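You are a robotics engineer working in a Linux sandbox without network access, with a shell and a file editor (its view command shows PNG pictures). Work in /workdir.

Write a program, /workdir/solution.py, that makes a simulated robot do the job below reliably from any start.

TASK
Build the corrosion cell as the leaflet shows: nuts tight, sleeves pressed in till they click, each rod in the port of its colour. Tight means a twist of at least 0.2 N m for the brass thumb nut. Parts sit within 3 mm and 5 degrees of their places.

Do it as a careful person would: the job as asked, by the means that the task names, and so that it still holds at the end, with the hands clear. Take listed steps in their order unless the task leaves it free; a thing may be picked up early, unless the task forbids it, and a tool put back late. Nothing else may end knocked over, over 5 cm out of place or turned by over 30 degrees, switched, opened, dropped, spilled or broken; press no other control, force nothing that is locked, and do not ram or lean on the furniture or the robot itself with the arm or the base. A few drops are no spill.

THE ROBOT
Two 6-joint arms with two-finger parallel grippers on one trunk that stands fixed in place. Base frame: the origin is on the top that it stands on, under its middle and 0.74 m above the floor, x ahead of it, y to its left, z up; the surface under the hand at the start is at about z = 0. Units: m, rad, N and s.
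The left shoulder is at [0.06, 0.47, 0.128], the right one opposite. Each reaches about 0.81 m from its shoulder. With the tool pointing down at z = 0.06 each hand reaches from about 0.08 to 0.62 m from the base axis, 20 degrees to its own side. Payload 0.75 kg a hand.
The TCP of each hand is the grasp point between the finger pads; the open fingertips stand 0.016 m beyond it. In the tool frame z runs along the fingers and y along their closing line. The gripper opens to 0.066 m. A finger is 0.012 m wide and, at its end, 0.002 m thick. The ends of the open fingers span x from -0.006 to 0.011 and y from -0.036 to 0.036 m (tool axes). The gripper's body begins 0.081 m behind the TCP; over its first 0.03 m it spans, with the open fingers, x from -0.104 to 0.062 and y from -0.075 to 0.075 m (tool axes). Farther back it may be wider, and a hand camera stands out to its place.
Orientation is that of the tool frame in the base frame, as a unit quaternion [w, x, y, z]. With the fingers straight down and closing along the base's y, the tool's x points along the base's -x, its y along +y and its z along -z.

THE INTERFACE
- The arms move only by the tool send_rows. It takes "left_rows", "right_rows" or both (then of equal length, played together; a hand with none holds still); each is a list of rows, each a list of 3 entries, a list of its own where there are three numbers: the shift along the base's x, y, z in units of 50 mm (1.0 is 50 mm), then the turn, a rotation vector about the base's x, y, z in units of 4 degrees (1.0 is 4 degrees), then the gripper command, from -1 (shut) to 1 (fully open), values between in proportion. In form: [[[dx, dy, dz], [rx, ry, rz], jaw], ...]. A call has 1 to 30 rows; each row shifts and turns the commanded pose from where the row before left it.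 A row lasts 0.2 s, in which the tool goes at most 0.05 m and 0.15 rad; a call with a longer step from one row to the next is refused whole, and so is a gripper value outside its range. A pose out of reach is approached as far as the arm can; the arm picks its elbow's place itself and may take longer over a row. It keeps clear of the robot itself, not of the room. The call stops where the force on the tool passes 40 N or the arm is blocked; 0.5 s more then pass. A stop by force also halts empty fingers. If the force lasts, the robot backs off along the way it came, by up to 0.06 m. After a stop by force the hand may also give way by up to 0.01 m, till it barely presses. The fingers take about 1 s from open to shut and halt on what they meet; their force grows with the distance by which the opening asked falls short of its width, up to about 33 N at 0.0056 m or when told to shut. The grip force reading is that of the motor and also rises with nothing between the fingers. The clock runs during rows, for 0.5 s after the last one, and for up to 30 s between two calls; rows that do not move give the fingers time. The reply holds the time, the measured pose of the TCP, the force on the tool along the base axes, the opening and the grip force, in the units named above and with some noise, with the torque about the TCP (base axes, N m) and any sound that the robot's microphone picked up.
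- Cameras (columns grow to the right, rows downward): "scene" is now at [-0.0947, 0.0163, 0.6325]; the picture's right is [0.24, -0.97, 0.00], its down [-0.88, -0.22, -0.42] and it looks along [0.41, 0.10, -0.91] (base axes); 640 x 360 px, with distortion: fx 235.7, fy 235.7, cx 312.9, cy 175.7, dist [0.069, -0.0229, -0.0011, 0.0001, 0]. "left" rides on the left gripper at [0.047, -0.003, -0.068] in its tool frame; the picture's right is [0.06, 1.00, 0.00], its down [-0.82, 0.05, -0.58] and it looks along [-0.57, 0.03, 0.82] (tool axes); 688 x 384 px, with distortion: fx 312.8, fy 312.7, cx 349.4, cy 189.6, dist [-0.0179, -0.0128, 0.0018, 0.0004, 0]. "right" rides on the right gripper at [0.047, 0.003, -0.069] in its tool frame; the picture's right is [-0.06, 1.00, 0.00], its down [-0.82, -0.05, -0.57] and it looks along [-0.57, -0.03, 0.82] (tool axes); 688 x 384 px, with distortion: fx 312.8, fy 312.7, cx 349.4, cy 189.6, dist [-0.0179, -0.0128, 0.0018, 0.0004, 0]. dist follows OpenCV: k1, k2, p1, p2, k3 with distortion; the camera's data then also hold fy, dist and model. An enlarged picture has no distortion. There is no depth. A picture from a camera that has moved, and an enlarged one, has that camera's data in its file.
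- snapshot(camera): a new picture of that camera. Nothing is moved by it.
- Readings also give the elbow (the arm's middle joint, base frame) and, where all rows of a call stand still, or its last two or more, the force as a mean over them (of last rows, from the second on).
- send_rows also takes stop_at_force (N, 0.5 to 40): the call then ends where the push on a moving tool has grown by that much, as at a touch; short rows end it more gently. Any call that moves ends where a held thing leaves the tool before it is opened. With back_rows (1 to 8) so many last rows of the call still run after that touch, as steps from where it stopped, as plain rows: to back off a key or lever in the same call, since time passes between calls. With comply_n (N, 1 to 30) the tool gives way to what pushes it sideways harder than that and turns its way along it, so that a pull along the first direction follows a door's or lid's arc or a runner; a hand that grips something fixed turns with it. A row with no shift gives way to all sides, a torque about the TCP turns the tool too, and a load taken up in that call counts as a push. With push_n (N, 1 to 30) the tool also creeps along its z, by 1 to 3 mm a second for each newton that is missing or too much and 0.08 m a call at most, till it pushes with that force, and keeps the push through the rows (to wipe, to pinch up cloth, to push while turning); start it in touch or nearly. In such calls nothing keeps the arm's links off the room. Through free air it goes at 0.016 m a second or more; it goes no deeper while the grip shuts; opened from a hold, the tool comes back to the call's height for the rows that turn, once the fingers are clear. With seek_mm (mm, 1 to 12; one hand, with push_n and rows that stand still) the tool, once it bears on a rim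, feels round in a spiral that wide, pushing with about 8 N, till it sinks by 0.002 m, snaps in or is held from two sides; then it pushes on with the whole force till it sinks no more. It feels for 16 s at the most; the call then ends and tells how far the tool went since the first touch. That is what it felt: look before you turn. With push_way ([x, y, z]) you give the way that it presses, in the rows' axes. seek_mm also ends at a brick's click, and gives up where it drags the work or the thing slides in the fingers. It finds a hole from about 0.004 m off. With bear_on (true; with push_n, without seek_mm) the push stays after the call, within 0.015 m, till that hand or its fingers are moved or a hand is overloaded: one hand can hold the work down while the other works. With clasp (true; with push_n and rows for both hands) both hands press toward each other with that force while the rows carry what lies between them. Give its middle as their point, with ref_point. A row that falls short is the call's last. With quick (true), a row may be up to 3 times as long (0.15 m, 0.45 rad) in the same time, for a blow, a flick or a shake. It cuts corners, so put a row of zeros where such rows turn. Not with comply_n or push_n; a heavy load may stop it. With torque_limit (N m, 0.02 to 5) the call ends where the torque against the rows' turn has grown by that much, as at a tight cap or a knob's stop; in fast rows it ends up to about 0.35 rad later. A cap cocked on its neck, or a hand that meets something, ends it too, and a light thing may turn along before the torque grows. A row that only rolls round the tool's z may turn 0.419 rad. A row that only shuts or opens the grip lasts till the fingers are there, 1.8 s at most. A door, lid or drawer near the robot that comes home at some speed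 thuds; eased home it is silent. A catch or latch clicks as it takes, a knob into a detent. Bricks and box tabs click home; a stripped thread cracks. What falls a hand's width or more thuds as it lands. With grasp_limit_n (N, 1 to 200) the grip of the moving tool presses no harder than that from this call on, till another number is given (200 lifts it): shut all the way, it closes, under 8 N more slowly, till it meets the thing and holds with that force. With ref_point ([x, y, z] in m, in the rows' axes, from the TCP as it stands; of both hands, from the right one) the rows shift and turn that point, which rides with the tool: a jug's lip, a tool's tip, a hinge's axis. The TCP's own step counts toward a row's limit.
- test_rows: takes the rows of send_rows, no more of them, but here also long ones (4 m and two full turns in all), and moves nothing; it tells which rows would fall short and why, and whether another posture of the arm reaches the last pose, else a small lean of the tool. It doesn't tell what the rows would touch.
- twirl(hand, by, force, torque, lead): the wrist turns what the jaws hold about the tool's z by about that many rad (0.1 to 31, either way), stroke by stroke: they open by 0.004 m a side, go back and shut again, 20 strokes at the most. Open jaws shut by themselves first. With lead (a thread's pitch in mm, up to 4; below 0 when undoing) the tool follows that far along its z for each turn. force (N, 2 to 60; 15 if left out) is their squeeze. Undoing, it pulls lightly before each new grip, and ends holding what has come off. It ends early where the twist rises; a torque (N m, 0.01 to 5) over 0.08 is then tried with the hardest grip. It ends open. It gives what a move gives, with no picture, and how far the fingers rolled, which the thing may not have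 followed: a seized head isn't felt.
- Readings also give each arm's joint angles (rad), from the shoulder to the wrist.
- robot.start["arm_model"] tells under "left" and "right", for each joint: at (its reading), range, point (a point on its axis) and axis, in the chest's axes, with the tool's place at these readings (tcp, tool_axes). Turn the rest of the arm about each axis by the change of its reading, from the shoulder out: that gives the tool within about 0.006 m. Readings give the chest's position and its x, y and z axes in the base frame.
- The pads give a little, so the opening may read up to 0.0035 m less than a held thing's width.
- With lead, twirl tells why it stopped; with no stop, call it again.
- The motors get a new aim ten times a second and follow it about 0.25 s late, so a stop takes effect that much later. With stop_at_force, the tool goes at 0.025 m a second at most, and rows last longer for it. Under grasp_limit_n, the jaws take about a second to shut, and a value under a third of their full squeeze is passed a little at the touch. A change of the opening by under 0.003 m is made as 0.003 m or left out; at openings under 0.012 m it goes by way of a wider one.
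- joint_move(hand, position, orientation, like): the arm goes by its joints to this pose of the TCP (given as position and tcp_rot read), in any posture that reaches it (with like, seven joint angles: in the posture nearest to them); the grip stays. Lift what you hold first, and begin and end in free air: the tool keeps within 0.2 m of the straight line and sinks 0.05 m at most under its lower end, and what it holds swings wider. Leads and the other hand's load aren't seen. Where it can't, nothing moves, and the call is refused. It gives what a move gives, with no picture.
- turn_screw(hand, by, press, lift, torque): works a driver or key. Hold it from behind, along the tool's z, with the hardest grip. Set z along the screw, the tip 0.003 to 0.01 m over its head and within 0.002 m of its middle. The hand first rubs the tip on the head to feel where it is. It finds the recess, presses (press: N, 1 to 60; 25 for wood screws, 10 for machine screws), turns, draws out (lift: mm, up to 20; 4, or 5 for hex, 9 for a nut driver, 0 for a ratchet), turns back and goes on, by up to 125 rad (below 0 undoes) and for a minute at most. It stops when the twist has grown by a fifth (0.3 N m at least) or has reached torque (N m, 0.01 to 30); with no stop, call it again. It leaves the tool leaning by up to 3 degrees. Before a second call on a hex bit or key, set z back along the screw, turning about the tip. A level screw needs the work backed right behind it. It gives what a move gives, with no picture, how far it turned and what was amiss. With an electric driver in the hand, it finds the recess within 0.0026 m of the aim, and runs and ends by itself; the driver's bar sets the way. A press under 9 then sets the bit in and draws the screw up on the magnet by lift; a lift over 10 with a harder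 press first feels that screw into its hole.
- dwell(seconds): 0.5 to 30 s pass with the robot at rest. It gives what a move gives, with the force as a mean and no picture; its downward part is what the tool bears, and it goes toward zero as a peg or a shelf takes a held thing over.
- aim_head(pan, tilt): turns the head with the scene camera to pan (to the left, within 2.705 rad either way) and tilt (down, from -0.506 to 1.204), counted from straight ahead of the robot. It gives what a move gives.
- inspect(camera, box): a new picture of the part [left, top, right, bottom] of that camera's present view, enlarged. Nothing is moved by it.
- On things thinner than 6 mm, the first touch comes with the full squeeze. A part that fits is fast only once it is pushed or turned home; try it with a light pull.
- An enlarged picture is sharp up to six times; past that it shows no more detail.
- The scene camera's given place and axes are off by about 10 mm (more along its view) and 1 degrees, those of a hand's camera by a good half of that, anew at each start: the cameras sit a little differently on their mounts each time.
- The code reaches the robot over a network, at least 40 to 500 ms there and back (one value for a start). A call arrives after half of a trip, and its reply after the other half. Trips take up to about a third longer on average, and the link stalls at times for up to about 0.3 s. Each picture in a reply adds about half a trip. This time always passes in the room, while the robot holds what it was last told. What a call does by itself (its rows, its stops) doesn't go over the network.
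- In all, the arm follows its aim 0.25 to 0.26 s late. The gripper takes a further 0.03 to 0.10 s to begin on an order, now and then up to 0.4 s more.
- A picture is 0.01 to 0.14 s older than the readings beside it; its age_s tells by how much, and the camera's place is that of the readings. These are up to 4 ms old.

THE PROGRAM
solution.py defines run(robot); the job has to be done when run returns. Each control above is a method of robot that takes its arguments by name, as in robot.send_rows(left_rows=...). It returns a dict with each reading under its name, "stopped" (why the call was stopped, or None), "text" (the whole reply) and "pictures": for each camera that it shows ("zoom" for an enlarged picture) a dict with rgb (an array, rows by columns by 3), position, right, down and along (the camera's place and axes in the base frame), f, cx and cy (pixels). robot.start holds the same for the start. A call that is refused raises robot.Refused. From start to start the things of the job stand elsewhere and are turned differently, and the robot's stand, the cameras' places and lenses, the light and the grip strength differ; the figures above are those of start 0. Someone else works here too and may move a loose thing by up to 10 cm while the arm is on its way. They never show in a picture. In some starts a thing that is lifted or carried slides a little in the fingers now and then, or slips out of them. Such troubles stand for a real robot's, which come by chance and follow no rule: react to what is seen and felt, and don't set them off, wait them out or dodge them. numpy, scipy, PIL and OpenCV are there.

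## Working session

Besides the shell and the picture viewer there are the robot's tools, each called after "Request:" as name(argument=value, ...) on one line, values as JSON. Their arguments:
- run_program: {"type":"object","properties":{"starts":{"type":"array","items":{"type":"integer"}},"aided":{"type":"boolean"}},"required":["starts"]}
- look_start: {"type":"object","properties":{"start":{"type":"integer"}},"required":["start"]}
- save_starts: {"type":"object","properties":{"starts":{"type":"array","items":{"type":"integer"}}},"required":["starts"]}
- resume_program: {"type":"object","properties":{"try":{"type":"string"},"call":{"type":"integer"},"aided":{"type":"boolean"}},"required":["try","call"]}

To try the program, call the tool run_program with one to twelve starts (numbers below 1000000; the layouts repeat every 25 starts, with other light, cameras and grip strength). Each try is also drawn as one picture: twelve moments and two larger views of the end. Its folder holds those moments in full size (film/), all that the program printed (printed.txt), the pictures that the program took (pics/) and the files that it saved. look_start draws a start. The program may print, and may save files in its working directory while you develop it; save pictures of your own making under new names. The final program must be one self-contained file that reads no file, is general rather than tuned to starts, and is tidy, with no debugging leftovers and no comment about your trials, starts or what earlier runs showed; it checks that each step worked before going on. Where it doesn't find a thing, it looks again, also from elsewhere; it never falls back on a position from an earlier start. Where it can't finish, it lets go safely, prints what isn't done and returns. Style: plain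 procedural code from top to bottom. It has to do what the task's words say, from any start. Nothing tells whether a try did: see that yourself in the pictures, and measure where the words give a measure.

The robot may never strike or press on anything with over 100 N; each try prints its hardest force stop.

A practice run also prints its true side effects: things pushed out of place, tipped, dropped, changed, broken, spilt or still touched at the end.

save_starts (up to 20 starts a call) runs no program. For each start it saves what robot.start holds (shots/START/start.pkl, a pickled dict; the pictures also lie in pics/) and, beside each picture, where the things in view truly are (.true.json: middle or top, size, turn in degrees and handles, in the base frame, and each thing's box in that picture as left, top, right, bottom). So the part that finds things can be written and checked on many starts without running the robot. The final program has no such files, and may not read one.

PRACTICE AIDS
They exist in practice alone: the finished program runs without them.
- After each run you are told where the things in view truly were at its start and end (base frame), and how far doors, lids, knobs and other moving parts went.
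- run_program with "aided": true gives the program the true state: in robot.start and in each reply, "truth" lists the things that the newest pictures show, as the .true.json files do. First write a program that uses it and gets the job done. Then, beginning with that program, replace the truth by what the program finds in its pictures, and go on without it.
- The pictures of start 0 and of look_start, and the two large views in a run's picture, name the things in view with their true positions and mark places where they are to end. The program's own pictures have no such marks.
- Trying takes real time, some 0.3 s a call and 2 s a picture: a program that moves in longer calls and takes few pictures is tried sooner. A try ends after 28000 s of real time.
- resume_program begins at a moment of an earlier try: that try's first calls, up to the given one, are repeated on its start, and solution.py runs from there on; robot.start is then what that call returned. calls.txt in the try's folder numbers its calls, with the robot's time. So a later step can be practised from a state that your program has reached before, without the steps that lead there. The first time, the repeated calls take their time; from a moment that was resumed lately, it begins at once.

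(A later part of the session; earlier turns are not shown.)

```bash
cd /workdir; cat src/g_handle.py
```

```text
# ---------------------------------------------------------------- measuring a part

def shows_colour(view, rod, T):
    """Whether the cap of a rod at T has the colour that it should have."""
    z = HANDLING[rod["kind"]]["height"]
    pixels = project(view, apply(T, lattice(-0.003, 0.003, -0.003, 0.003, z - 0.014, z + 0.002, 0.003)))
    hue, saturation, _ = cv2.cvtColor(sample(view["rgb"], pixels[None]), cv2.COLOR_RGB2HSV)[0].T
    right = (abs((hue - COLOURS[rod["colour"]][0] + 180) % 360 - 180) < 24) & (saturation > 0.18)
    return right.sum() >= 0.3 * in_sight(view, pixels).sum()


def measure(arm, part, radius):
    """Finds a part within a radius of where it is thought to be. Returns its pose, or None."""
    kind, guess = part["kind"], part["pose"]
    view = look(arm, extent(kind, guess, radius))
    if arm["load"] is not None:
        arm["load"]["pose"] = hand_at(arm) @ arm["grip"]
    lean = 0.05 if fallen(guess) else 0.02 if "rod" in kind else 0.01 if kind == "lid" else UPRIGHT
    slot = [([(0, 0, 0, RACK_DEPTH, 0.02)], guess)] if "rod" in kind and not fallen(guess) else []
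    others = screens(arm["things"], part) + slot
    doubt = [0.003, 0.003, 0.0015, lean, lean, 0.05 if kind in KEYED else 0]
    T, share, _ = search_model(view, MODELS[kind], guess, radius, doubt, others)[0]
    if share < 0.75 and kind in KEYED:
        turned = [guess @ upright(0, 0, 0, turn * DEG) for turn in (-12, -6, 6, 12)]
        T, share, _ = search_model(view, MODELS[kind], guess, radius, doubt, others, turned, 8)[0]
    note('measure',part['name'],dbg(view,kind,(kind,T),others=others,T=T,guess=part['pose']),fmt(T),'%.2f'%share,'was',fmt(part['pose']),tru(kind,T))
    note('  above grain %.2f'%share_above_grain(view, MODELS[kind], T, others)) if kind=='jar' else 0
    is_there = share_above_grain(view, MODELS[kind], T, others) > 0.3 if kind == "jar" else share > 0.42
    if not is_there or "rod" in kind and not shows_colour(view, part, T):
        return None
    return T if "rod" in kind or fallen(guess) else upright(*T[:3, 3], yaw_of(T))


def is_taken(things, part, T):
    """Whether another small part is known to be where this one would be at T."""
    return any(length(head_of(t["kind"], t["pose"]) - head_of(part["kind"], T)) < 0.012 for t in things
               if t is not part and t["kind"] in SMALL and t["pose"] is not None)


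def see_lie(arm, part, place):
    """Looks how a small part stands or lies near a place. Returns the evidence for it and its pose, or 0 and None."""
    kind, things, span = part["kind"], arm["things"], 0.07 if "rod" in part["kind"] else 0.025
    view = look(arm, place + lattice(-span, span, -span, span, 0, 0.025, 1))
    others = screens([thing for thing in things if thing is not part], {"pose": pose(place)})
    weight, T, share = fit_any_way(view, kind, place, ways_to_rest(things, part, place), others)
    note('lie',part['name'],dbg(view,'lie_'+kind,(kind,T),others=others,T=T,p=place),place*1e3,fmt(T),'tilt %.0f evidence %.0f share %.2f'%(tilt_of(T)/DEG,weight,share),tru(kind,T))
    if "rod" in kind:
        weight *= 2 if shows_colour(view, part, T) else 0
    if is_taken(things, part, T) or share < 0.45 or weight < LEAST_EVIDENCE:
        return 0.0, None
    return weight, T if fallen(T) else upright(*T[:3, 3])


def check_lie(arm, part):
    """Makes sure that a small part has not fallen, or lies just as it seemed to."""
    seemed = part["pose"]
    _, T = see_lie(arm, part, place_under(part["kind"], seemed))
    if T is not None and (fallen(T) or fallen(seemed)):
        part["pose"] = T
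        if T[:3, 2] @ seemed[:3, 2] < math.cos(15 * DEG):
            raise Trouble("the %s does not lie as it seemed to" % part["name"])


def locate(arm, part, radius):
    """Measures a part anew; one that is not there counts as lost."""
    set_pose(arm["things"], part, measure(arm, part, radius))
    if part["pose"] is None:
        raise Trouble("the %s is not where it was" % part["name"])


def see_load(arm):
    """Measures how the held part sits in the fingers. Returns how far it has slid since it was last seen."""
    kind, hold = arm["load"]["kind"], arm["hold"]
    view = look(arm, extent(kind, hand_at(arm) @ arm["grip"], 0.008))
    hand, model = hand_at(arm), MODELS[kind]
    pinch = hand @ pose((0, 0, 0.008))
    part = inverse(pinch) @ hand @ arm["grip"]

    def edges_of(T, view):
        points, tangents, _ = outline(model, T @ part, view)
        return apply(part, points), tangents @ part[:3, :3].T

    def fit(slide, swing, lean, droop=0.0):
        doubt = [0.002, 0.001, 0.002, 0.4 * lean + 0.2 * abs(droop), lean, 0.03 if model["radius"] > 0.02 else 0]
        guess = pinch @ pose((0, 0, slide), rot_exp((-droop * np.sign(hold["aside"]), swing, 0)))
        T, share, _ = fit_edges([view], edges_of, guess, doubt, 0.003, model["faint"])
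        return share - 0.3 * abs(swing) - 3 * max(0, slide - 0.003), T

    fits = [fit(*start) for start in [(0, 0, 0.006), (0.003, 0, 0.006), (0, 0, 0.05), (0.003, 0, 0.05),
                                      (0, 0.04, 0.05), (0, -0.04, 0.05)]]
    if max(share for share, _ in fits) < 0.55:
        fits += [fit(0.001, 0.12 * k, 0.08) for k in (-3, -2, -1, 1, 2, 3)]
        fits += [fit(slide, 0, 0.03, droop) for slide in np.arange(0.006, overlap(hold), 0.0035)[:5]
                 for droop in ((0, 0.08, 0.16, 0.24) if hold["aside"] else (0,))]
    share, T = max(fits, key=lambda entry: entry[0])
    note('load',kind,dbg(view,'load_'+kind,(kind,T@part),T=T@part,hand=hand,grip=arm['grip'],width=arm['width'],hold=hold),'%.2f'%share,difference(pinch,T)*[1e3,1e3,1e3,57.3,57.3,57.3],fmt(T@part),tru(kind,T@part))
    if share < (0.3 if kind in SURE else 0.4):
        return 0.0
    arm["grip"] = inverse(hand) @ T @ part
    return length(difference(pinch, T)[:3])


# ---------------------------------------------------------------- choosing grips

HOVER = 0.045       # how far from a part the hand stops to look at it
LOOSE = 0.007       # how far the fingers open to let go
PAD_MIDDLE = 0.002  # along the tool's x


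def grasp_pose(T, hold, heading, pitch):
    """The pose of a hand that has this hold on a part at T."""
    R, axis = tool_axes(heading, pitch), T[:3, 2]
    if fallen(T):
        R = rot_exp(np.cross(axis, R[:, 1]) * (axis @ R[:, 1]) * (-1 if hold["lengthwise"] else 1)) @ R
    pinch = apply(T, (0, 0, hold["height"])) + hold["aside"] * R[:, 1]
    hand = pose(pinch - R @ (PAD_MIDDLE, 0, TIP[2] - hold["depth"]), R)
    tips = apply(hand, FINGER_EDGES[1])[:, 2].min()
    floor = max(0.0, lowest(hold["kind"], T)) + 2 * MM
    return raised(hand, max(0.0, floor - tips)) if hold["kind"] in SMALL else hand


def backed_off(T, distance):
    return shifted(T, -distance * T[:3, 2])


def pose_cost(arm, poses, opening, around, least=1.5 * MM):
    """How awkward or tight it is to move the hand between these poses; infinite if it cannot be done."""
    postures = [joints_for(arm, T) for T in poses]
    if any(q is None for q in postures) or np.ptp(postures, axis=0).max() > 1.2:
        return math.inf
    balls = hand_points(arm, opening)
    gap = min(clearance(arm["side"], q, T, balls, around) for q, T in zip(postures, poses))
    if gap < least:
        return math.inf
    room = min(0.025, *(room_at_base(arm["side"], q) for q in postures))
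    return max(map(strain, postures)) + 0.01 / min(gap - least + 0.0025, 0.03) + (0.025 - room) / (room + 0.005)


def pick_cost(arm, hold, T, around):
    return pose_cost(arm, [T, backed_off(T, HOVER), raised(T, hold["lift"])], hold["opening"], around)


def place_cost(arm, hold, T, around, least=-0.5 * MM):
    askew = abs(T[2, 1])
    if T[2, 2] > -0.35 or askew > 0.2:
        return math.inf
    return 5 * askew + pose_cost(arm, [T, raised(T, hold["rise"])], hold["width"] + LOOSE, around, least)


def repeat_cost(arm, part, heading, pitch):
    """What it costs to try a grip again that is like earlier ones on the same part."""
    alike = [p for side, h, p in part["tried"] if side == arm["side"] and abs(wrap(h - heading)) < 0.5]
    return sum(0.8 if abs(p - pitch) < 7 * DEG else 0.55 for p in alike)


def plan_grasp(arms, part, seat):
    """The best arm, and hold, heading and pitch, to take a part such that it can then be put on its seat."""
    kind, turn = part["kind"], yaw_of(seat) - yaw_of(part["pose"])
    around, liked = obstacles(arms[0]["things"], [part]), 15 * DEG if "rod" in kind else 0.0
    best = (math.inf, None, None)
    for pitch in sorted(np.arange(-4, 10) * 5 * DEG, key=lambda pitch: abs(pitch - liked - 0.01)):
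        extra = 3 * abs(pitch - liked) + 12 * max(0, pitch - 20 * DEG)
        for arm in arms if extra + 0.6 < best[0] else ():
            for hold in usual_holds(kind):
                places = [place_cost(arm, hold, grasp_pose(seat, hold, h + turn, pitch), around) for h in HEADINGS]
                for heading, place in zip(HEADINGS, places if kind in KEYED else [min(places)] * len(places)):
                    if extra + place < best[0]:
                        T = grasp_pose(part["pose"], hold, heading, pitch)
                        cost = extra + place + pick_cost(arm, hold, T, around) + repeat_cost(arm, part, heading, pitch)
                        best = (cost, arm, (hold, heading, pitch)) if cost < best[0] else best
    return best


def aslant_cost(arm, hold, T, around, least=0.0):
    return hold["cost"] + pose_cost(arm, [T, backed_off(T, HOVER)], hold["opening"], around, least)


def plan_righting(arms, part, targets, holds):
    """The best arm, and hold, heading and pitch, to take a part however it lies, and the target to bring it to."""
    T, around = part["pose"], obstacles(arms[0]["things"], [part])
    along = abs(np.array([tool_axes(heading)[:, 1] for heading in HEADINGS]) @ T[:3, 2])
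    hows = [(hold, heading, pitch) for hold in holds for pitch in np.arange(-11, 12) * 5 * DEG
            for heading in HEADINGS[along > 0.98 if hold["lengthwise"] else along < 0.09]]
    picks = [(aslant_cost(arm, how[0], grasp_pose(T, *how), around) + repeat_cost(arm, part, *how[1:]), arm, how)
             for arm in arms for how in hows]
    best, considered = (math.inf, None, None, None), set()
    for cost, arm, how in sorted(picks, key=lambda entry: entry[0]):
        grip = inverse(grasp_pose(T, *how)) @ T
        manner = (arm["side"], how[0]["height"], round(math.atan2(grip[0, 2], grip[2, 2]) / (5 * DEG)))
        for target in targets if cost + 0.3 < best[0] and manner not in considered else ():
            total = cost + min(place_cost(arm, how[0], target @ upright(0, 0, 0, turn) @ inverse(grip), around)
                               for turn in HEADINGS)
            best = (total, arm, how, target) if total < best[0] else best
        considered.add(manner)
    return best


def turned_to_suit(arm, seat):
    """The seat, turned about its axis as suits the arm best unless the held part is keyed."""
    part, around = arm["load"], obstacles(arm["things"], [arm["load"]])
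    turns = [upright(0, 0, 0, turn) for turn in np.arange(1 if part["kind"] in KEYED else 72) * 5 * DEG]
    for least in (-0.5 * MM, -4 * MM):
        costs = [place_cost(arm, arm["hold"], seat @ turn @ inverse(arm["grip"]), around, least) for turn in turns]
        if min(costs) < math.inf:
            return turns[int(np.argmin(costs))]
    raise Trouble("the %s cannot be put in its place as it is held" % part["name"])


# ---------------------------------------------------------------- taking hold

def close_in(arm, T):
    """Brings the hand from its hover onto a pose."""
    glide(arm, backed_off(T, 0.025))
    glide(arm, T, 0.008)
    settle(arm, T, 1.2 * MM, 1.2 * MM)
    note('closed in',fmt(inverse(T)@hand_at(arm)))
    if length((hand_at(arm) - T)[:3, 3]) > 0.004:
        raise Trouble("the %s hand does not get to its place" % arm["side"])


def grips(arm):
    return -0.0045 < arm["width"] - arm["hold"]["width"] < 0.003 and arm["width"] > 0.0018


def pick(arm, part, how, aslant=False):
    """Takes a part and lifts it, straight up or back along the fingers."""
    hold = how[0]
    arm["hold"], arm["opening"] = hold, hold["opening"]
    part["tried"].append((arm["side"], *how[1:]))
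    travel(arm, backed_off(grasp_pose(part["pose"], *how), HOVER))
    if part["kind"] in ("nut", "sleeve") or fallen(part["pose"]):
        check_lie(arm, part)
    locate(arm, part, 0.012)
    T = grasp_pose(part["pose"], *how)
    if aslant_cost(arm, hold, T, obstacles(arm["things"], [part]), -4 * MM) == math.inf:
        raise Trouble("there is less room round the %s than there seemed to be" % part["name"])
    close_in(arm, T)
    if not fallen(part["pose"]):
        locate(arm, part, 0.003)
    shut(arm)
    note('closed',arm['width'],arm['reply'][arm['side']+'_grip_force'])
    if not grips(arm):
        raise Trouble("the %s was missed" % part["name"])
    arm["load"], arm["grip"], part["home"] = part, inverse(hand_at(arm)) @ part["pose"], part["pose"]
    if aslant:
        glide(arm, raised(backed_off(hand_at(arm), HOVER), 0.01), 0.01)
    else:
        lift(arm, hold["lift"])
    learn_sag(arm, 1.0)
    if not grips(arm):
        raise Trouble("the %s slipped out" % part["name"])
    if see_load(arm) > 0.6 * overlap(hold):
        raise Trouble("the %s has slid far in the fingers" % part["name"])


# ---------------------------------------------------------------- putting down

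def foot_at(arm, q=None):
    """The place of the held part's foot, or of the empty hand."""
    return (hand_at(arm, q) @ (np.eye(4) if arm["load"] is None else arm["grip"]))[:3, 3]


def levers(arm, q):
    """How the held part's foot, or the empty hand, moves as each joint turns."""
    return np.array([foot_at(arm, q + 0.001 * joint) - foot_at(arm, q) for joint in np.eye(6)]) / 0.001


def dipped(arm, q, depth):
    """The posture q lowered at the shoulder alone, which moves things at its own height straight down."""
    return q + SHOULDER_JOINT * depth / length((foot_at(arm, q) - SHOULDER[arm["side"]])[:2])


def dip(arm, depth, step=0.003):
    """Lowers the hand, or with a depth below zero raises it, at the shoulder alone."""
    start = arm["aim"].copy()
    start[1] = arm["q"][1]
    path = [dipped(arm, start, d) for d in np.linspace(0, depth, 1 + math.ceil(abs(depth) / step))]
    lead = np.sign(depth) * SHOULDER_JOINT * friction(start)
    play_freely(arm, [q + lead for q in path + path[-1:]] + path[-1:])


def rub_in(arm, mouth, depth):
    """Presses lightly at the shoulder while waist and wrist circle, so that a part on the rim of its seat drops in."""
    start = arm["aim"].copy()
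    start[1] = arm["q"][1]
    end, band = dipped(arm, start, depth), friction(start)
    moves, miss = levers(arm, start)[[0, 4], :2], (foot_at(arm) - mouth[:3, 3])[:2]
    end[[0, 4]] -= np.linalg.lstsq(moves.T, miss * (1 - MM / max(length(miss), MM)), rcond=0.1)[0]
    radii = np.interp(np.arange(20), (0, 7, 13, 19), (1, 2.5, 2.5, 0)) * MM
    path = [end + (math.cos(a) * (band[0] + r / length(moves[0])), band[1], 0, 0,
                   math.sin(a) * (band[4] + r / max(length(moves[1]), 0.15)), 0)
            for a, r in zip(np.arange(20) * math.pi / 3, radii)]
    play_freely(arm, path + [end + SHOULDER_JOINT * band, end])


def come_down(arm, goal):
    """Shakes the joints to the middle of their friction just above a posture, and lowers the shoulder onto it."""
    band, above = friction(goal) + 0.0015, dipped(arm, goal, -0.004)
    play_freely(arm, [above + band * (a, -abs(a) - 0.5, a, a, a, a) for a in DITHER[2:]]
                + [goal + SHOULDER_JOINT * band] * 2 + [goal])


def line_up(arm, mouth):
    """Brings the held part to rest a little above the mouth of its seat, such that the shoulder can lower it in."""
    for attempt in range(8):
        come_down(arm, dipped(arm, need_joints(arm, mouth @ inverse(arm["grip"])), -0.005 if attempt else -0.008))
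        if attempt == 0:
            see_load(arm)
        else:
            look(arm)
        height = foot_at(arm)[2] - mouth[2, 3]
        miss = (foot_at(arm, dipped(arm, arm["q"], height)) - mouth[:3, 3])[:2]
        note('line_up',miss*1e3,'%.1f'%(height*1e3),(arm['q']-arm['aim'])*1e3)
        if length(miss) < (0.45 + 0.08 * attempt) * MM and height > 0.5 * MM:
            return
        learn_sag(arm, 0.8 if attempt == 0 else 0.4)


def sink(arm, T):
    """Lowers the hand straight toward T, against whatever it meets."""
    play_freely(arm, against_friction(arm["aim"], straight_path(arm, hand_at(arm, arm["aim"]), T, 0.005)))
    note('sink',(hand_at(arm)[:3,3]-T[:3,3])*1e3,arm['force'],arm['width'])


def enter(arm, mouth, depth):
    """Brings the held part this deep, and upright, into the mouth of its seat."""
    above = lambda: foot_at(arm)[2] - mouth[2, 3]
    leans = lambda: tilt_of(inverse(mouth) @ hand_at(arm) @ arm["grip"]) > 6 * DEG
    for _ in range(3):
        if above() < 0.002:
            lift(arm, 0.008 - above())
        glide(arm, raised(mouth, 0.012) @ inverse(arm["grip"]))
        line_up(arm, mouth)
        dip(arm, above() + depth + 0.001)
        note('dipped to %.1f of %.1f'%(above()*1e3,-depth*1e3),(foot_at(arm)-mouth[:3,3])*1e3,arm['force'])
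        for push in (0.006, 0.009):
            if -0.6 * depth < above() < 2.5 * MM and not leans():
                rub_in(arm, mouth, push)
                see_load(arm)
                note('rubbed to %.1f'%(above()*1e3),(foot_at(arm)-mouth[:3,3])*1e3,arm['force'])
        if above() < -0.55 * depth and not leans():
            return
    raise Trouble("the %s does not enter its seat" % arm["load"]["name"])


def lower(arm, seat, entry, rest):
    """Lowers the held part into a seat that it enters at one height and comes to rest in at another.

    A nut or a sleeve fits its seat closely and so shows how far the arm is off, which is allowed for from then on.
    """
    height = lambda: foot_at(arm)[2] - seat[2, 3]
    seat = shifted(seat, arm["drift"])
    enter(arm, raised(seat, entry), min(entry - rest, 0.01))
    if arm["load"]["kind"] in ("nut", "sleeve") and seat[2, 3] > 0.05:
        arm["drift"] = np.clip(arm["drift"] + 0.5 * (foot_at(arm) - seat[:3, 3]) * (1, 1, 0), -1.3 * MM, 1.3 * MM)
    for attempt in range(2):
        if attempt:
            glide(arm, raised(seat, height()) @ inverse(arm["grip"]))
            rub_in(arm, seat, 0.007)
            note('rubbed past to %.1f'%(height()*1e3))
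        for beyond in (0.002, 0.006, 0.011):
            if height() > rest + 1.2 * MM:
                sink(arm, raised(seat, rest - beyond) @ inverse(arm["grip"]))
        if height() > rest + 3.5 * MM:
            see_load(arm)
        note('lowered to %.1f'%(height()*1e3),(foot_at(arm)-seat[:3,3])*1e3,'drift',arm['drift']*1e3)
        if height() < rest + 3.5 * MM:
            return
    raise Trouble("the %s sticks above its seat" % arm["load"]["name"])


def let_go(arm):
    """Eases the push without pulling at the part, opens the fingers and rises."""
    part = arm["load"]
    part["pose"] = hand_at(arm) @ arm["grip"]
    play_freely(arm, [dipped(arm, arm["q"], 0.002)] * 2)
    set_opening(arm, arm["hold"]["width"] + LOOSE)
    arm["load"] = None
    lift(arm, 0.05)


def set_down(arm, place):
    """Puts the held part on the bench, or stands a rod in its slot of the rack."""
    part = arm["load"]
    place = place if fallen(place) else upright(*place[:3, 3], yaw_of(place))
    travel(arm, raised(place, arm["hold"]["lift"]) @ inverse(arm["grip"]))
    if "rod" in part["kind"] and not fallen(place):
        lower(arm, place, RACK_DEPTH, 0.0)
    else:
        see_load(arm)
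        T = raised(place, 0.008) @ inverse(arm["grip"])
        glide(arm, T)
        settle(arm, T, 2 * MM, 3 * MM)
        dip(arm, foot_at(arm)[2] - place[2, 3] + 0.004)
        note('set down',(foot_at(arm)-place[:3,3])*1e3,arm['force'])
    let_go(arm)
    part["pose"] = place


def set_down_here(arm):
    """Lowers the held part onto whatever is under it, and lets go."""
    T = hand_at(arm, arm["aim"])
    play(arm, straight_path(arm, T, raised(T, -foot_at(arm)[2] - 0.003), 0.005), stop_at_force=6)
    let_go(arm)


def back_off(arm):
    """Frees a hand after trouble: it puts back what it still holds, and rises."""
    part = arm["load"]
    if part is not None and not grips(arm):
        part["pose"] = arm["load"] = None
    if arm["load"] is not None:
        lift(arm, arm["hold"]["rise"] if foot_at(arm)[2] < 0.13 else 0.02)
        see_load(arm)
        set_down(arm, part["home"])
    elif not arm["parked"]:
        set_opening(arm, min(FULL_OPENING, max(arm["opening"], arm["width"] + LOOSE)))
        lift(arm, 0.05)
```

```bash
cd /workdir; cat src/h_survey.py src/z_main.py
```

```text
# ---------------------------------------------------------------- looking round

# Heading and pitch of the views from which an arm is calibrated.
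CALIBRATION_VIEWS = [(0, 0), (1.7, 0.1), (0, 0.4), (-1.7, -0.15), (-2.6, -0.3)]


def nearest_arm(job, point):
    return min(job["arms"], key=lambda arm: reach_of(arm, pose(point)))


def scene_view(job):
    """The whole bench as the scene camera sees it, with the arms out of the way."""
    robot = job["robot"]
    for arm in job["arms"]:
        park(arm)
    picture = robot.snapshot(camera="scene")["pictures"]["scene"]
    whole = make_view(picture, given_pose(picture) @ job["eye"])
    xs, ys = np.linspace(*BENCH[:2], 4), np.linspace(*BENCH[2:], 4)
    boxes = [zoom_box(whole, [(x, y, 0) for x in xs[i:i + 2] for y in ys[j:j + 2]], 107) for i, j in np.ndindex(3, 3)]
    view = mosaic([robot.inspect(camera="scene", box=box)["pictures"]["zoom"] for box in boxes], whole["camera"],
                  job["tint"])
    note('scene view',dbg(view,'scene'))
    return view


def lookouts(job):
    """From where to search the bench by hand (arm, point, heading, pitch): under the lid and behind the rack first."""
    rack, stand = the(job["things"], "rack")["pose"], the(job["things"], "stand")["pose"]
    points = [] if rack is None else [apply(rack, (0.09, y, 0)) for y in (0.06, -0.12)]
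    points += [] if stand is None else [stand[:3, 3] * (1, 1, 0) + d for d in ((0.11, 0, 0), (0.05, -0.12, 0))]
    points += [np.array([x, y, 0]) for y in (-0.45, -0.18, 0.15, 0.42) for x in (0.18, 0.36, 0.54)]
    sides = () if stand is None or loose(job["things"], "lid") else (-1.1, 1.1)
    return ([(arm, stand[:3, 3], heading, 0.3) for arm in job["arms"] for heading in sides]
            + [(nearest_arm(job, point), point, 0.0, 0.0) for point in points])


def look_closer(arm, weight, part, T):
    """Follows up a weak lead to a small part from nearer by, if the hand can get there."""
    place = place_under(part["kind"], T)
    try:
        nearer = viewpoint(arm, place, 0.14, 0.7, 0.0, 0.03)
    except Trouble:
        return weight, part, T
    travel(arm, nearer)
    note('closer')
    weight, T = see_lie(arm, part, place)
    return weight, part, T


def search_from(job, lost, arm, point, heading, pitch):
    """Looks at a point of the bench with a hand's camera, and more closely at all that may be a lost small part.

    Returns the leads to small parts: the evidence, the part and the pose.
    """
    things, leads = job["things"], []
    try:
        place = viewpoint(arm, point, 0.28, heading, pitch, 0.04)
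    except Trouble:
        return leads
    arm["opening"] = FULL_OPENING
    travel(arm, place)
    view = look(arm)
    note('search view',point*1e3,dbg(view,'search'))
    take_stock(things, view, whole=False)
    for part in lost:
        if "rod" in part["kind"] and part["pose"] is not None:
            part["pose"] = measure(arm, part, 0.012)
    for part in {part["name"]: part for part in lost if part["kind"] in SMALL and part["pose"] is None}.values():
        near = [p for p in stray_places(view, part, things) if length(p - view["camera"][:3, 3]) < 0.4]
        leads += [(weight, part, T) for weight, T in (see_lie(arm, part, p) for p in near) if T is not None]
    if all(weight < CLEAR_EVIDENCE for weight, _, _ in leads):
        leads = [look_closer(arm, *lead) for lead in leads]
    return leads


def follow_leads(things, lost, leads, least):
    """Gives lost parts the poses of the best leads that have at least this much evidence."""
    for weight, like, T in sorted(leads, key=lambda lead: -lead[0]):
        part = next((part for part in lost if part["name"] == like["name"] and part["pose"] is None), None)
        if part is not None and weight >= least and not is_taken(things, part, T):
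            part["pose"] = T


def find(job, wanted):
    """Looks for those of the wanted things that are lost: with the scene camera, then from place to place by hand."""
    things, hints, leads = job["things"], [], []
    wanted = [thing for thing in wanted if thing["seat"] is None or thing is cell_mark(things)]
    still_lost = lambda: [thing for thing in wanted if thing["pose"] is None]
    lost = still_lost()
    if not lost:
        return
    view = scene_view(job)
    take_stock(things, view)
    for part in lost:
        if part["kind"] in SMALL and part["pose"] is not None:
            hints.append(head_of(part["kind"], part["pose"]))
            part["pose"] = None
    for part in lost:
        for place in stray_places(view, part, things)[:6] if part["kind"] in SMALL else ():
            hints += [place] if all(length(place - hint) > 0.05 for hint in hints) else []
    note('searching',[t['name'] for t in lost],np.array(hints).reshape(-1,3)[:,:2].round(2).tolist())
    for lookout in [(nearest_arm(job, hint), hint, 0.0, 0.0) for hint in hints] + lookouts(job):
        if still_lost():
            leads += search_from(job, still_lost(), *lookout)
            follow_leads(things, lost, leads, CLEAR_EVIDENCE)
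    follow_leads(things, lost, leads, LEAST_EVIDENCE)
    if still_lost():
        raise Trouble("not to be found: " + ", ".join(thing["name"] for thing in still_lost()))


def sight(arm, part, heading, pitch):
    """Looks at a large part from one more side, and calibrates the arm by all that it has seen."""
    kind, model = part["kind"], MODELS[part["kind"]]
    middle = apply(part["pose"], (0, 0, 0.6 * model["middle"]))
    travel(arm, viewpoint(arm, middle, 0.24 if kind == "lid" else 0.29, heading, pitch, 0.025))
    if not arm["sightings"] and not calibrate_fingers(arm):
        raise Trouble("the %s camera does not see its fingers" % arm["side"])
    T, share, _ = fit_part(look(arm), kind, part["pose"], 0.09, 0.04)
    if share > 0.4:
        view = look(arm, extent(kind, T, 0.008))
        fits = [fit_model([view], model, T @ upright(0, 0, 0, turn), [0.01, 0.01, 0.008, 0.05, 0.05, 0.08], 0.003)
                for turn in [0.0] + likely_turns(view, kind, T)]
        T, share, covariance = max(fits, key=lambda fit: fit[1])
        note('sight',arm['side'],dbg(view,'cal_'+kind,(kind,T),T=T),fmt(T),'%.2f'%share,'was',fmt(part['pose']),tru(kind,T))
    if share < 0.6:
        set_pose(arm["things"], part, None)
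        raise Trouble("the %s is not where it was" % kind)
    set_pose(arm["things"], part, add_sighting(arm, view, T, covariance, kind))


def calibrate(job, arm):
    """Calibrates an arm on the stand, and on the lid if it is the nearer. The second arm takes the first's frame."""
    things = job["things"]
    stand, lid = the(things, "stand"), the(things, "lid")
    find(job, [thing for thing in things if thing["kind"] not in ("nut", "sleeve")])
    marks = [stand, lid] if nearest_arm(job, lid["pose"][:3, 3]) is arm else [stand]
    marks.sort(key=lambda part: reach_of(arm, part["pose"]) + 0.1 * (part is lid))
    known = stand["pose"] if arm["other"]["sightings"] else None
    arm["sightings"] = []
    for part, views in zip(marks, (CALIBRATION_VIEWS, CALIBRATION_VIEWS[:2])):
        for heading, pitch in views:
            sight(arm, part, heading, pitch)
    if known is not None:
        arm["base"] = known @ inverse(stand["pose"]) @ arm["base"]
    places = calibrate_arm(arm)
    misses = [length((camera_at(arm, s["q"]) @ s["seen"] - places[s["mark"]])[:3, 3]) for s in arm["sightings"]]
    note('calibrated',arm['side'],np.array(misses)*1e3,'given',np.mean([s['shift'] for s in arm['sightings']],0)*1e3,'offsets',arm['offsets']*1e3,'base',fmt(arm['base']))
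    if max(misses) > 0.003 or apart(arm["base"], np.eye(4)) > 0.07:
        for other in job["arms"]:
            other["sightings"], other["base"] = [], np.eye(4)
        raise Trouble("the %s arm's views do not agree" % arm["side"])
    for kind, T in places.items():
        set_pose(things, the(things, kind), T)


def range_scene_camera(job):
    """Finds how far the scene camera is off along its view, by the size of the large round parts, and takes stock."""
    job["eye"] = np.eye(4)
    view = scene_view(job)

    def score(eye):
        moved, total = dict(view, camera=view["camera"] @ eye), 0.0
        for kind in ("stand", "gasket", "lid"):
            plain = dict(MODELS[kind], rims=MODELS[kind]["rims"][:2], flanks=[])
            fits = [search_model(moved, plain, upright(*place), 0.02, [0.004] * 3 + [0.025, 0.025, 0])[0]
                    for place in spots(moved, kind, 2, 0.0)]
            total += max([share - abs(T[2, 3]) / 0.05 for T, share, _ in fits], default=0.0)
        return total

    job["eye"] = max((pose((0, 0, 0.015 * k)) for k in sorted(range(-4, 5), key=abs)), key=score)
    note('range',job['eye'][2,3])
    take_stock(job["things"], dict(view, camera=view["camera"] @ job["eye"]))


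def calibrate_scene_camera(job):
    """Sets the scene camera right by the stand and the lid, and finds everything else again."""
    things, view = job["things"], scene_view(job)
    points, pixels = [], []
    for kind in KEYED:
        T, share, _ = fit_part(view, kind, the(things, kind)["pose"], 0.09, 0.04)
        if share < 0.6:
            set_pose(things, the(things, kind), None)
            raise Trouble("the %s is not where it was" % kind)
        edge = outline(MODELS[kind], T, view)[0][::20]
        points.append(apply(the(things, kind)["pose"], edge))
        pixels.append(project(view, apply(T, edge)))

    def misfit(x):
        error = project(dict(view, camera=nudged(view["camera"], x)), np.vstack(points)) - np.vstack(pixels)
        return np.r_[x / 0.015, error.ravel() / 1.5]

    x = robust_fit(misfit, robust_fit(misfit, np.zeros(6), 6), 6)
    note('eye',x*1e3,'misfit %.2f'%(1.5*abs(misfit(x)[6:]).max()))
    if abs(misfit(x)[6:]).max() > 3:
        the(things, "lid")["pose"] = None
        raise Trouble("the scene camera and the hands' cameras do not agree")
    job["eye"] = nudged(job["eye"], x)
    for thing in things:
        thing["doubt"], thing["pose"] = 0.0, thing["pose"] if thing["kind"] in KEYED else None
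    take_stock(things, dict(view, camera=nudged(view["camera"], x)))
    note('stock',*['\n   %s %s %s'%(t['name'],t['pose'] is not None and fmt(t['pose']),t['pose'] is not None and tru(t['kind'],t['pose'])) for t in things])


def calibrate_all(job):
    """Calibrates both arms and the scene camera."""
    for arm in job["arms"]:
        arm["sightings"], arm["base"] = [], np.eye(4)
    range_scene_camera(job)
    for arm in job["arms"]:
        calibrate(job, arm)
    calibrate_scene_camera(job)
# ---------------------------------------------------------------- the job

def persist(job, step, *arguments, tries=5):
    """Carries out a step; after trouble it frees the hands and begins the step again."""
    for attempt in range(tries):
        try:
            for arm in job["arms"] if attempt else ():
                back_off(arm)
            note('STEP',step.__name__,[a for a in arguments if isinstance(a,str)],checkpoint(job))
            return step(job, *arguments)
        except (Trouble, job["robot"].Refused) as trouble:
            note('TROUBLE',trouble,trouble_picture(job))
            print("Trouble:", trouble)
    raise Trouble("a step failed %d times" % tries)


def install_all(job, name, places):
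    """Puts the parts of a name on their seats, given in mm in the stand's frame."""
    seats = [pose(np.array(place) * MM) for place in places]
    for done in range(len(seats) - sum(t["name"] == name and t["seat"] is None for t in job["things"]), len(seats)):
        persist(job, install_next, name, seats[done:], tries=10)


def press_sleeves(job):
    """Presses on the sleeves, on those in doubt first, till there has been a click for every one."""
    sleeves, arm = [thing for thing in job["things"] if thing["kind"] == "sleeve"], job["arms"][0]
    for also_fast in (False, False, True):
        for sleeve in sleeves:
            if clicks(arm) < len(sleeves) and (also_fast or not sleeve["fast"]):
                persist(job, press_home, sleeve, tries=3)
    for sleeve in sleeves:
        sleeve["fast"] = sleeve["fast"] or clicks(arm) >= len(sleeves)


def build_cell(job):
    """The leaflet's steps, in their order."""
    things = job["things"]
    of_kind = lambda kind: [thing for thing in things if thing["kind"] == kind]
    install_all(job, "jar", [(0, 0, JAR_SEAT)])
    install_all(job, "gasket", [(*the(things, "jar")["seat"][:2, 3] / MM, GASKET_SEAT)])
    install_all(job, "lid", [(0, 0, LID_SEAT)])

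    install_all(job, "nut", [(x, y, NUT_SEAT) for x, y in STUDS])
    if len(loose(things, "sleeve")) == len(PORTS):
        for step in (run_down, snug_down, tighten):
            for nut in of_kind("nut"):
                persist(job, step, nut, tries=10)

    install_all(job, "sleeve", [(x, y, LID_SEAT + z - SPIGOT) for _, (x, y, z) in PORTS[::-1]])
    press_sleeves(job)

    for colour in dict(PORTS):
        install_all(job, colour + " rod", [(x, y, ROD_SEAT) for c, (x, y, _) in PORTS if c == colour])
    press_sleeves(job)


def new_job(robot):
    things, sounds = new_things(), []
    right, left = (new_arm(robot, side, things, sounds) for side in ("right", "left"))
    right["other"], left["other"] = left, right
    return {"robot": robot, "things": things, "arms": [right, left], "eye": np.eye(4),
            "tint": tint_of(robot.start["pictures"]["scene"])}


def clear_the_view(job):
    """Lifts the hands well over the bench, of which nothing is known yet, and turns the head toward it."""
    for arm in job["arms"]:
        if hand_at(arm)[2, 3] < 0.3:
            play_freely(arm, [arm["aim"] - SHOULDER_JOINT * a for a in (0.1, 0.2, 0.3)])
        park(arm)
    job["robot"].aim_head(pan=0.0, tilt=1.0)


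def clear_the_hands(job):
    """Puts back what a hand still holds, and lifts the hands away."""
    for arm in job["arms"]:
        if arm["load"] is not None:
            back_off(arm)
        park(arm)


def free_the_hands(job):
    """The last resort for a hand that cannot put its load back."""
    for arm in job["arms"]:
        if arm["load"] is not None:
            set_down_here(arm)
        park(arm)


def run(robot):
    job = new_job(robot)
    try:
        persist(job, clear_the_view)
        persist(job, calibrate_all)
        build_cell(job)
    except Trouble as trouble:
        print("Stopped:", trouble)
    for step, tries in ((clear_the_hands, 3), (free_the_hands, 1)):
        try:
            persist(job, step, tries=tries)
            break
        except Trouble as trouble:
            print("Stopped:", trouble)
    else:
        print("The hands are not clear.")
    parts = [thing for thing in job["things"] if thing["kind"] in HANDLING]
    undone = [part["name"] + (" not in place" if part["seat"] is None else " not fast")
              for part in parts if part["seat"] is None or not part["fast"]]
    print("Not done: " + ", ".join(undone) if undone else "The cell is built.")
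```

```bash
cd /workdir; cat src/i_steps.py
```

```text
# ---------------------------------------------------------------- putting a part in its place

def look_at_cell(arm, heading=0.0):
    """Views the cell from above and measures where it stands."""
    mark = cell_mark(arm["things"])
    travel(arm, viewpoint(arm, apply(the(arm["things"], "stand")["pose"], (0, 0, 0.08)), 0.24, heading))
    locate(arm, mark, 0.012)


def check_seated(arm, part, seat):
    """Looks whether a part that was let go sits on its seat, and if so makes it part of the cell."""
    things, kind = arm["things"], part["kind"]
    stand, pinch = the(things, "stand"), (0, 0, HANDLING[kind]["height"])
    for heading in (None, 0.0, 1.6)[1 if MODELS[kind]["radius"] > 0.02 else 0:]:
        part["pose"] = stand["pose"] @ seat
        if heading is not None:
            travel(arm, viewpoint(arm, apply(part["pose"], pinch), 0.2, heading))
        if kind != "lid":
            locate(arm, cell_mark(things), 0.008)
        part["pose"] = stand["pose"] @ seat
        T = measure(arm, part, 0.008)
        if T is not None:
            error = apply(T, pinch) - apply(part["pose"], pinch)
            note('seated',part['name'],error*1e3)
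            if length(error[:2]) < 3 * MM and abs(error[2]) < 3 * MM:
                x, y, _ = apply(inverse(part["pose"]), T[:3, 3])
                part["seat"] = seat @ pose((x, y, 0)) if kind == "jar" else seat
                return
    part["pose"] = T
    raise Trouble("the %s does not sit in its place" % part["name"])


def install(arm, part, how, seat):
    """Takes a loose part and puts it on its seat, which is given in the stand's frame."""
    things, kind = arm["things"], part["kind"]
    stand, handling = the(things, "stand"), HANDLING[kind]
    if kind == "lid":
        look_at_cell(arm)
    pick(arm, part, how, aslant=fallen(part["pose"]))
    seat = seat @ turned_to_suit(arm, stand["pose"] @ seat)
    travel(arm, raised(stand["pose"] @ seat, handling["rise"]) @ inverse(arm["grip"]))
    see_load(arm)
    if kind != "lid":
        locate(arm, cell_mark(things), 0.012)
    before = clicks(arm)
    lower(arm, stand["pose"] @ seat, handling["entry"], handling["rest"])
    if kind == "sleeve" and how[2] < 7 * DEG:
        press(arm, stand["pose"] @ seat @ inverse(arm["grip"]), before)
    let_go(arm)
    part["fast"] = clicks(arm) > before if kind == "sleeve" else kind != "nut"
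    if clicks(arm) < before:
        in_port(things, "sleeve", seat)["fast"] = False
    check_seated(arm, part, raised(seat, 0.0 if part["fast"] else handling["rest"]))


def in_turn(job, parts, seats):
    """The parts, led by the one for the first seat, in such an order that one hand reaches each part and its seat."""
    cell = the(job["things"], "stand")["pose"]
    costs = [[min(max(0, reach_of(arm, part["pose"]) - 0.5) ** 2 + 3 * max(0, reach_of(arm, cell @ seat) - 0.5) ** 2
                  for arm in job["arms"]) for part in parts] for seat in seats]
    return [parts[i] for i in linear_sum_assignment(costs)[1]]


def free_places(job, part, room):
    """Places on the bench, well apart, with this much room for a part; those that both hands reach come first."""
    points, places = lattice(0.12, 0.48, -0.36, 0.36, 0, 0, 0.03), []
    points = points[distances(points + 0.01 * UP, obstacles(job["things"], [part])) > room]
    for point in sorted(points, key=lambda p: max(reach_of(arm, pose(p)) for arm in job["arms"])):
        places += [point] if all(length(point - place) > 0.1 for place in places) else []
    return places


def bring_nearer(job, part, seat):
    """Moves a part to a free place on the bench from which it can be brought to its seat. Returns whether it could."""
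    arms = job["arms"]
    for point in free_places(job, part, MODELS[part["kind"]]["radius"] + 0.025)[:6]:
        place = upright(*point, yaw_of(part["pose"]))
        cost, arm, how = plan_grasp(arms, part, place)
        if cost < math.inf and plan_grasp(arms, dict(part, pose=place, tried=[]), seat)[0] < math.inf:
            note('PLAN','NEARER',arm['side'],np.array(how[1:])/DEG,cost,fmt(place))
            pick(arm, part, how)
            set_down(arm, place @ turned_to_suit(arm, place))
            part["tried"] = []
            return True
    return False


def handy_lies(job, part, places):
    """Poses in which a small part can be laid on one of these places such that a hand can stand it up from there."""
    kind, hold, around, lies = part["kind"], HANDLING[part["kind"]], obstacles(job["things"], [part]), []
    for place in places:
        costs = []
        for heading in HEADINGS[::2]:
            T = resting(kind, rot_z(heading) @ rot_y(math.pi / 2), place)
            if distances(load_points(kind, T)[:, :3], around).min() > 0.015:
                hands = [grasp_pose(T, hold, heading, -0.75), grasp_pose(T, hold, heading + math.pi, 0.75)]
                costs.append((min(aslant_cost(arm, hold, hand, around) for arm in job["arms"] for hand in hands), T))
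        lies += [T for cost, T in costs if cost < min(cost for cost, _ in costs) + 1]
    return lies


def rescue(job, part):
    """Moves a small part that has fallen or is hard to get at to a free place. Returns whether it could.

    The part is stood up if the hand can turn that far, else laid down or left on its head. A rod is always laid down.
    """
    kind, places = part["kind"], (free_places(job, part, 0.07) + free_places(job, part, 0.04))[:5]
    for tilt in (90,) if "rod" in kind else (0, 90, 180):
        targets = handy_lies(job, part, places) if tilt == 90 else [resting(kind, rot_y(tilt * DEG), p) for p in places]
        cost, arm, how, target = plan_righting(job["arms"], part, targets, usual_holds(kind) + other_holds(kind))
        note('PLAN','RESCUE',part['name'],fmt(part['pose']),cost,arm and (arm['side'],how[0]["height"],np.array(how[1:])/DEG,fmt(target)))
        if cost < math.inf:
            pick(arm, part, how, aslant=True)
            part["home"], part["tried"] = target @ turned_to_suit(arm, target), []
            set_down(arm, part["home"])
            return True
    return False


def plan_install(arms, part, seat):
    """The cost of bringing a part straight to its seat, the arm for it and its grip."""
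    if not fallen(part["pose"]):
        return plan_grasp(arms, part, seat)
    return plan_righting(arms, part, [seat], usual_holds(part["kind"]) if "rod" in part["kind"] else [])[:3]


def make_handier(job, part, seat):
    """Moves a part that no hand can bring straight to its seat. Returns whether it could."""
    if fallen(part["pose"]):
        return rescue(job, part)
    return "rod" not in part["kind"] and (bring_nearer(job, part, seat) or part["kind"] in SMALL and rescue(job, part))


def cut_margins(job, level):
    """Gives up some of the room that is kept round the leaflet and, at the second level, round the grippers."""
    the(job["things"], "leaflet")["doubt"] = -SPARE if level else 0.0
    for arm in job["arms"]:
        arm["slim"] = 0.7 * SPARE if level > 1 else 0.0


def install_next(job, name, seats):
    """Puts one of the loose parts of this name on the first of the seats that are left for them."""
    things = job["things"]
    find(job, things)
    parts = in_turn(job, [thing for thing in things if thing["name"] == name and thing["seat"] is None], seats)
    parts = [part for part in parts if lowest(part["kind"], part["pose"]) > 0.08] or parts
    seat = the(things, "stand")["pose"] @ seats[0]
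    for level in range(3):
        cut_margins(job, level)
        for _ in range(3):
            for part in parts:
                cost, arm, how = plan_install(job["arms"], part, seat)
                note('PLAN',part['name'],arm and arm['side'],how and np.array(how[1:])/DEG,cost,level)
                if cost < math.inf:
                    return install(arm, part, how, seats[0])
            if not any(make_handier(job, part, seat) for part in parts):
                break
    for part in parts:
        part["pose"] = None
    raise Trouble("no hand can bring the %s to its place" % name)


# ---------------------------------------------------------------- working on a part in the cell

def upright_hand(job, part, opening, pose_of, turns):
    """The arm, and heading and pitch, with which a hand works on a part of the cell as nearly upright as can be."""
    around, options = obstacles(job["things"], [part]), []
    for arm in job["arms"]:
        for pitch in np.arange(9) * 1.5 * DEG:
            for heading in bearing(arm["side"], part["pose"][:3, 3]) + np.array(turns):
                T = pose_of(part, heading, pitch)
                cost = pose_cost(arm, [T, backed_off(T, HOVER)], opening, around)
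                options.append((cost + 12 * pitch, len(options), arm, heading, pitch))
    cost, _, arm, heading, pitch = min(options)
    note('UPRIGHT',part['name'],arm['side'],heading/DEG,pitch/DEG,cost)
    if cost == math.inf:
        raise Trouble("no hand reaches the %s in its place" % part["name"])
    return arm, heading, pitch


def hover_over(job, part, opening, pose_of, turns):
    """Brings a hand over a part of the cell, measures the cell, and returns the arm, its heading and its pitch."""
    find(job, job["things"])
    arm, heading, pitch = upright_hand(job, part, opening, pose_of, turns)
    arm["opening"] = opening
    travel(arm, backed_off(pose_of(part, heading, pitch), HOVER))
    locate(arm, cell_mark(job["things"]), 0.012)
    return arm, heading, pitch


# ---------------------------------------------------------------- the sleeves

# The height, on each part, of the face that the fingertips press on, and their opening for it.
PRESSING = {"sleeve": (0.0225, 0.0125), "rod": (0.113, 0.008), "long rod": (0.131, 0.008)}


def in_port(things, kind, seat):
    """The sleeve or rod that sits on the axis of a seat, or None."""
    seated = [thing for thing in things if kind in thing["kind"] and thing["seat"] is not None]
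    return next((thing for thing in seated if apart(thing["seat"], seat) < 0.01), None)


def press(arm, T, before):
    """Pushes straight down, ever harder, till one more click is heard or the hand sinks past T."""
    start = arm["q"].copy()
    for force in np.arange(9, 39, 3):
        if clicks(arm) > before or hand_at(arm)[2, 3] < T[2, 3] - 0.003 or length(arm["force"]) > 36:
            return
        if play(arm, [start - force * levers(arm, start)[:, 2] / STIFFNESS] * 2):
            return
        note('press',force,(hand_at(arm)[:3,3]-T[:3,3])*1e3,arm['force'],arm['width'])


def fingertips_on(part, heading, pitch):
    R = tool_axes(heading, pitch)
    return pose(apply(part["pose"], (0, 0, PRESSING[part["kind"]][0])) - R @ TIP, R)


def press_home(job, sleeve):
    """Presses with the fingertips on a sleeve that stands in its port, or on the cap of the rod in it."""
    part = in_port(job["things"], "rod", sleeve["seat"]) or sleeve
    arm, heading, pitch = hover_over(job, part, PRESSING[part["kind"]][1], fingertips_on, HEADINGS)
    T, before = fingertips_on(part, heading, pitch), clicks(arm)
    close_in(arm, raised(T, 0.005 if part is sleeve else 0.013))
    dip(arm, hand_at(arm)[2, 3] - T[2, 3] + 0.002)
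    press(arm, T, before)
    glide(arm, hand_at(arm))
    lift(arm, 0.05)
    if clicks(arm) > before:
        sleeve["fast"] = True


# ---------------------------------------------------------------- the nuts

LEAD = 1.25 * MM / (2 * math.pi)    # the thread's way for each rad
SNUG, TIGHT, FIRM = 0.1, 0.22, 0.3      # twists in N m; the task asks for 0.2
NUT_OPENING = 0.037


def on_nut(nut, heading, pitch):
    return grasp_pose(nut["pose"], HANDLING["nut"], heading, pitch) @ pose((PAD_MIDDLE, 0, 0))


def nut_height(nut):
    return nut["seat"][2, 3] - NUT_SEAT * MM


def set_nut_height(things, nut, height):
    nut["seat"] = raised(nut["seat"], float(np.clip(height, 0, HANDLING["nut"]["rest"])) - nut_height(nut))
    nut["pose"] = the(things, "stand")["pose"] @ nut["seat"]


def surround_nut(job, nut):
    """Puts open fingers round a nut on its stud. Returns the arm and the angles between which its hand can roll."""
    arm, heading, pitch = hover_over(job, nut, NUT_OPENING + 0.003, on_nut, [0.0])
    arm["hold"] = HANDLING["nut"]
    close_in(arm, on_nut(nut, heading, pitch))
    around, body, span = obstacles(job["things"], [nut]), hand_points(arm, NUT_OPENING)[-len(BODY_POINTS):], []
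    for sign in (-1, 1):
        postures = [np.r_[arm["aim"][:5], sign * a] for a in np.arange(0.5, 2.65, 0.15)]
        free = [clearance(arm["side"], q, hand_at(arm, q), body, around) > 0.012 for q in postures]
        span.append(postures[max(0, (free + [False]).index(False) - 1)][5])
    note('span',span)
    return arm, span


def check_centred(arm, nut, slack):
    """A hand that turns a nut off its axis would drag the cell along."""
    aside = length(apply(inverse(hand_at(arm)) @ nut["pose"], (0, 0, HANDLING["nut"]["height"]))[:2])
    note('   aside %.1f'%(aside*1e3))
    if aside > slack:
        raise Trouble("the hand has drifted off a nut's axis")


def regrip(arm, nut, angle, force):
    """Lets go of the nut, rolls back to an angle, follows the nut down and grips it again at the right height."""
    above = lambda: hand_at(arm)[2, 3] - on_nut(nut, 0.0, 0.0)[2, 3]
    check_centred(arm, nut, 3.5 * MM)
    set_opening(arm, NUT_OPENING)
    if above() < -2 * MM:
        note('   low %.1f'%(above()*1e3))
        learn_sag(arm, 1.0)
        dip(arm, above() - MM)
    if roll(arm, angle):
        raise Trouble("the fingers met something beside a nut")
    for _ in range(3):
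        for attempt in range(4):
            if not -3 * MM < above() < (1.2 + 0.6 * attempt) * MM:
                note('   off by %.1f'%(above()*1e3),(arm['q']-arm['aim'])*1e3)
                learn_sag(arm, 1.0 if attempt else 0.0)
                dip(arm, above() - np.sign(above()) * 0.5 * MM)
        shut(arm, force)
        note('regrip',(hand_at(arm)[:3,3]-on_nut(nut,0,0)[:3,3])*1e3,arm['width'],arm['reply'][arm['side']+'_grip_force'])
        if grips(arm) and abs(above()) < 4 * MM:
            return check_centred(arm, nut, 3.5 * MM)
        set_opening(arm, NUT_OPENING)
    raise Trouble("the fingers lost a nut")


def turn_nut(arm, nut, angle, step, **limit):
    """Rolls the gripped nut on by an angle. Returns whether the twist reached the limit on the way."""
    start, height = arm["q"][5], nut_height(nut)
    set_nut_height(arm["things"], nut, height - angle * LEAD)
    stopped = roll(arm, arm["aim"][5] + angle, step, **limit)
    note('turned %.2f of %.2f'%(arm['q'][5]-start,angle),limit,'lag %.1f torque %.2f'%((arm['aim'][5]-arm['q'][5])*1e3,arm['reply'][arm['side']+'_ft_torque'][2]),arm['force'],(hand_at(arm)[:3,3]-on_nut(nut,0,0)[:3,3])*1e3)
    set_nut_height(arm["things"], nut, height - (arm["q"][5] - start) * LEAD)
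    if not grips(arm) or stopped and "torque" not in stopped:
        raise Trouble("the fingers lost a nut")
    return bool(stopped)


def leave_nut(arm):
    set_opening(arm, NUT_OPENING)
    lift(arm, 0.05)


def run_down(job, nut):
    """Spins a nut down, with a light grip, till it is a little above the lid, which one nut alone would tilt."""
    arm, (low, high) = surround_nut(job, nut)
    while nut_height(nut) > 1.4 * MM:
        angle = min(high - low, (nut_height(nut) - 1.2 * MM) / LEAD)
        regrip(arm, nut, max(low, min(-angle / 2, high - angle)), 14)
        turn_nut(arm, nut, angle, 0.4)
    leave_nut(arm)


def snug_down(job, nut):
    """Turns a nut till it bears on the lid."""
    arm, (low, high) = surround_nut(job, nut)
    for _ in range(math.ceil(30 / (high - low))):
        regrip(arm, nut, low, 200)
        if turn_nut(arm, nut, high - low, 0.3, torque_limit=SNUG):
            return leave_nut(arm)
    raise Trouble("a nut does not come down on the lid")


def tighten(job, nut):
    """Turns a nut in short strokes, since slipping fingers drag the cell, till it is tight, and then a little more."""
    arm, _ = surround_nut(job, nut)
    for _ in range(12):
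        regrip(arm, nut, -0.5, 200)
        if turn_nut(arm, nut, 0.8, 0.1, torque_limit=TIGHT):
            nut["fast"] = True
            turn_nut(arm, nut, 0.45, 0.08, torque_limit=FIRM)
            return leave_nut(arm)
    raise Trouble("a nut does not get tight")
```

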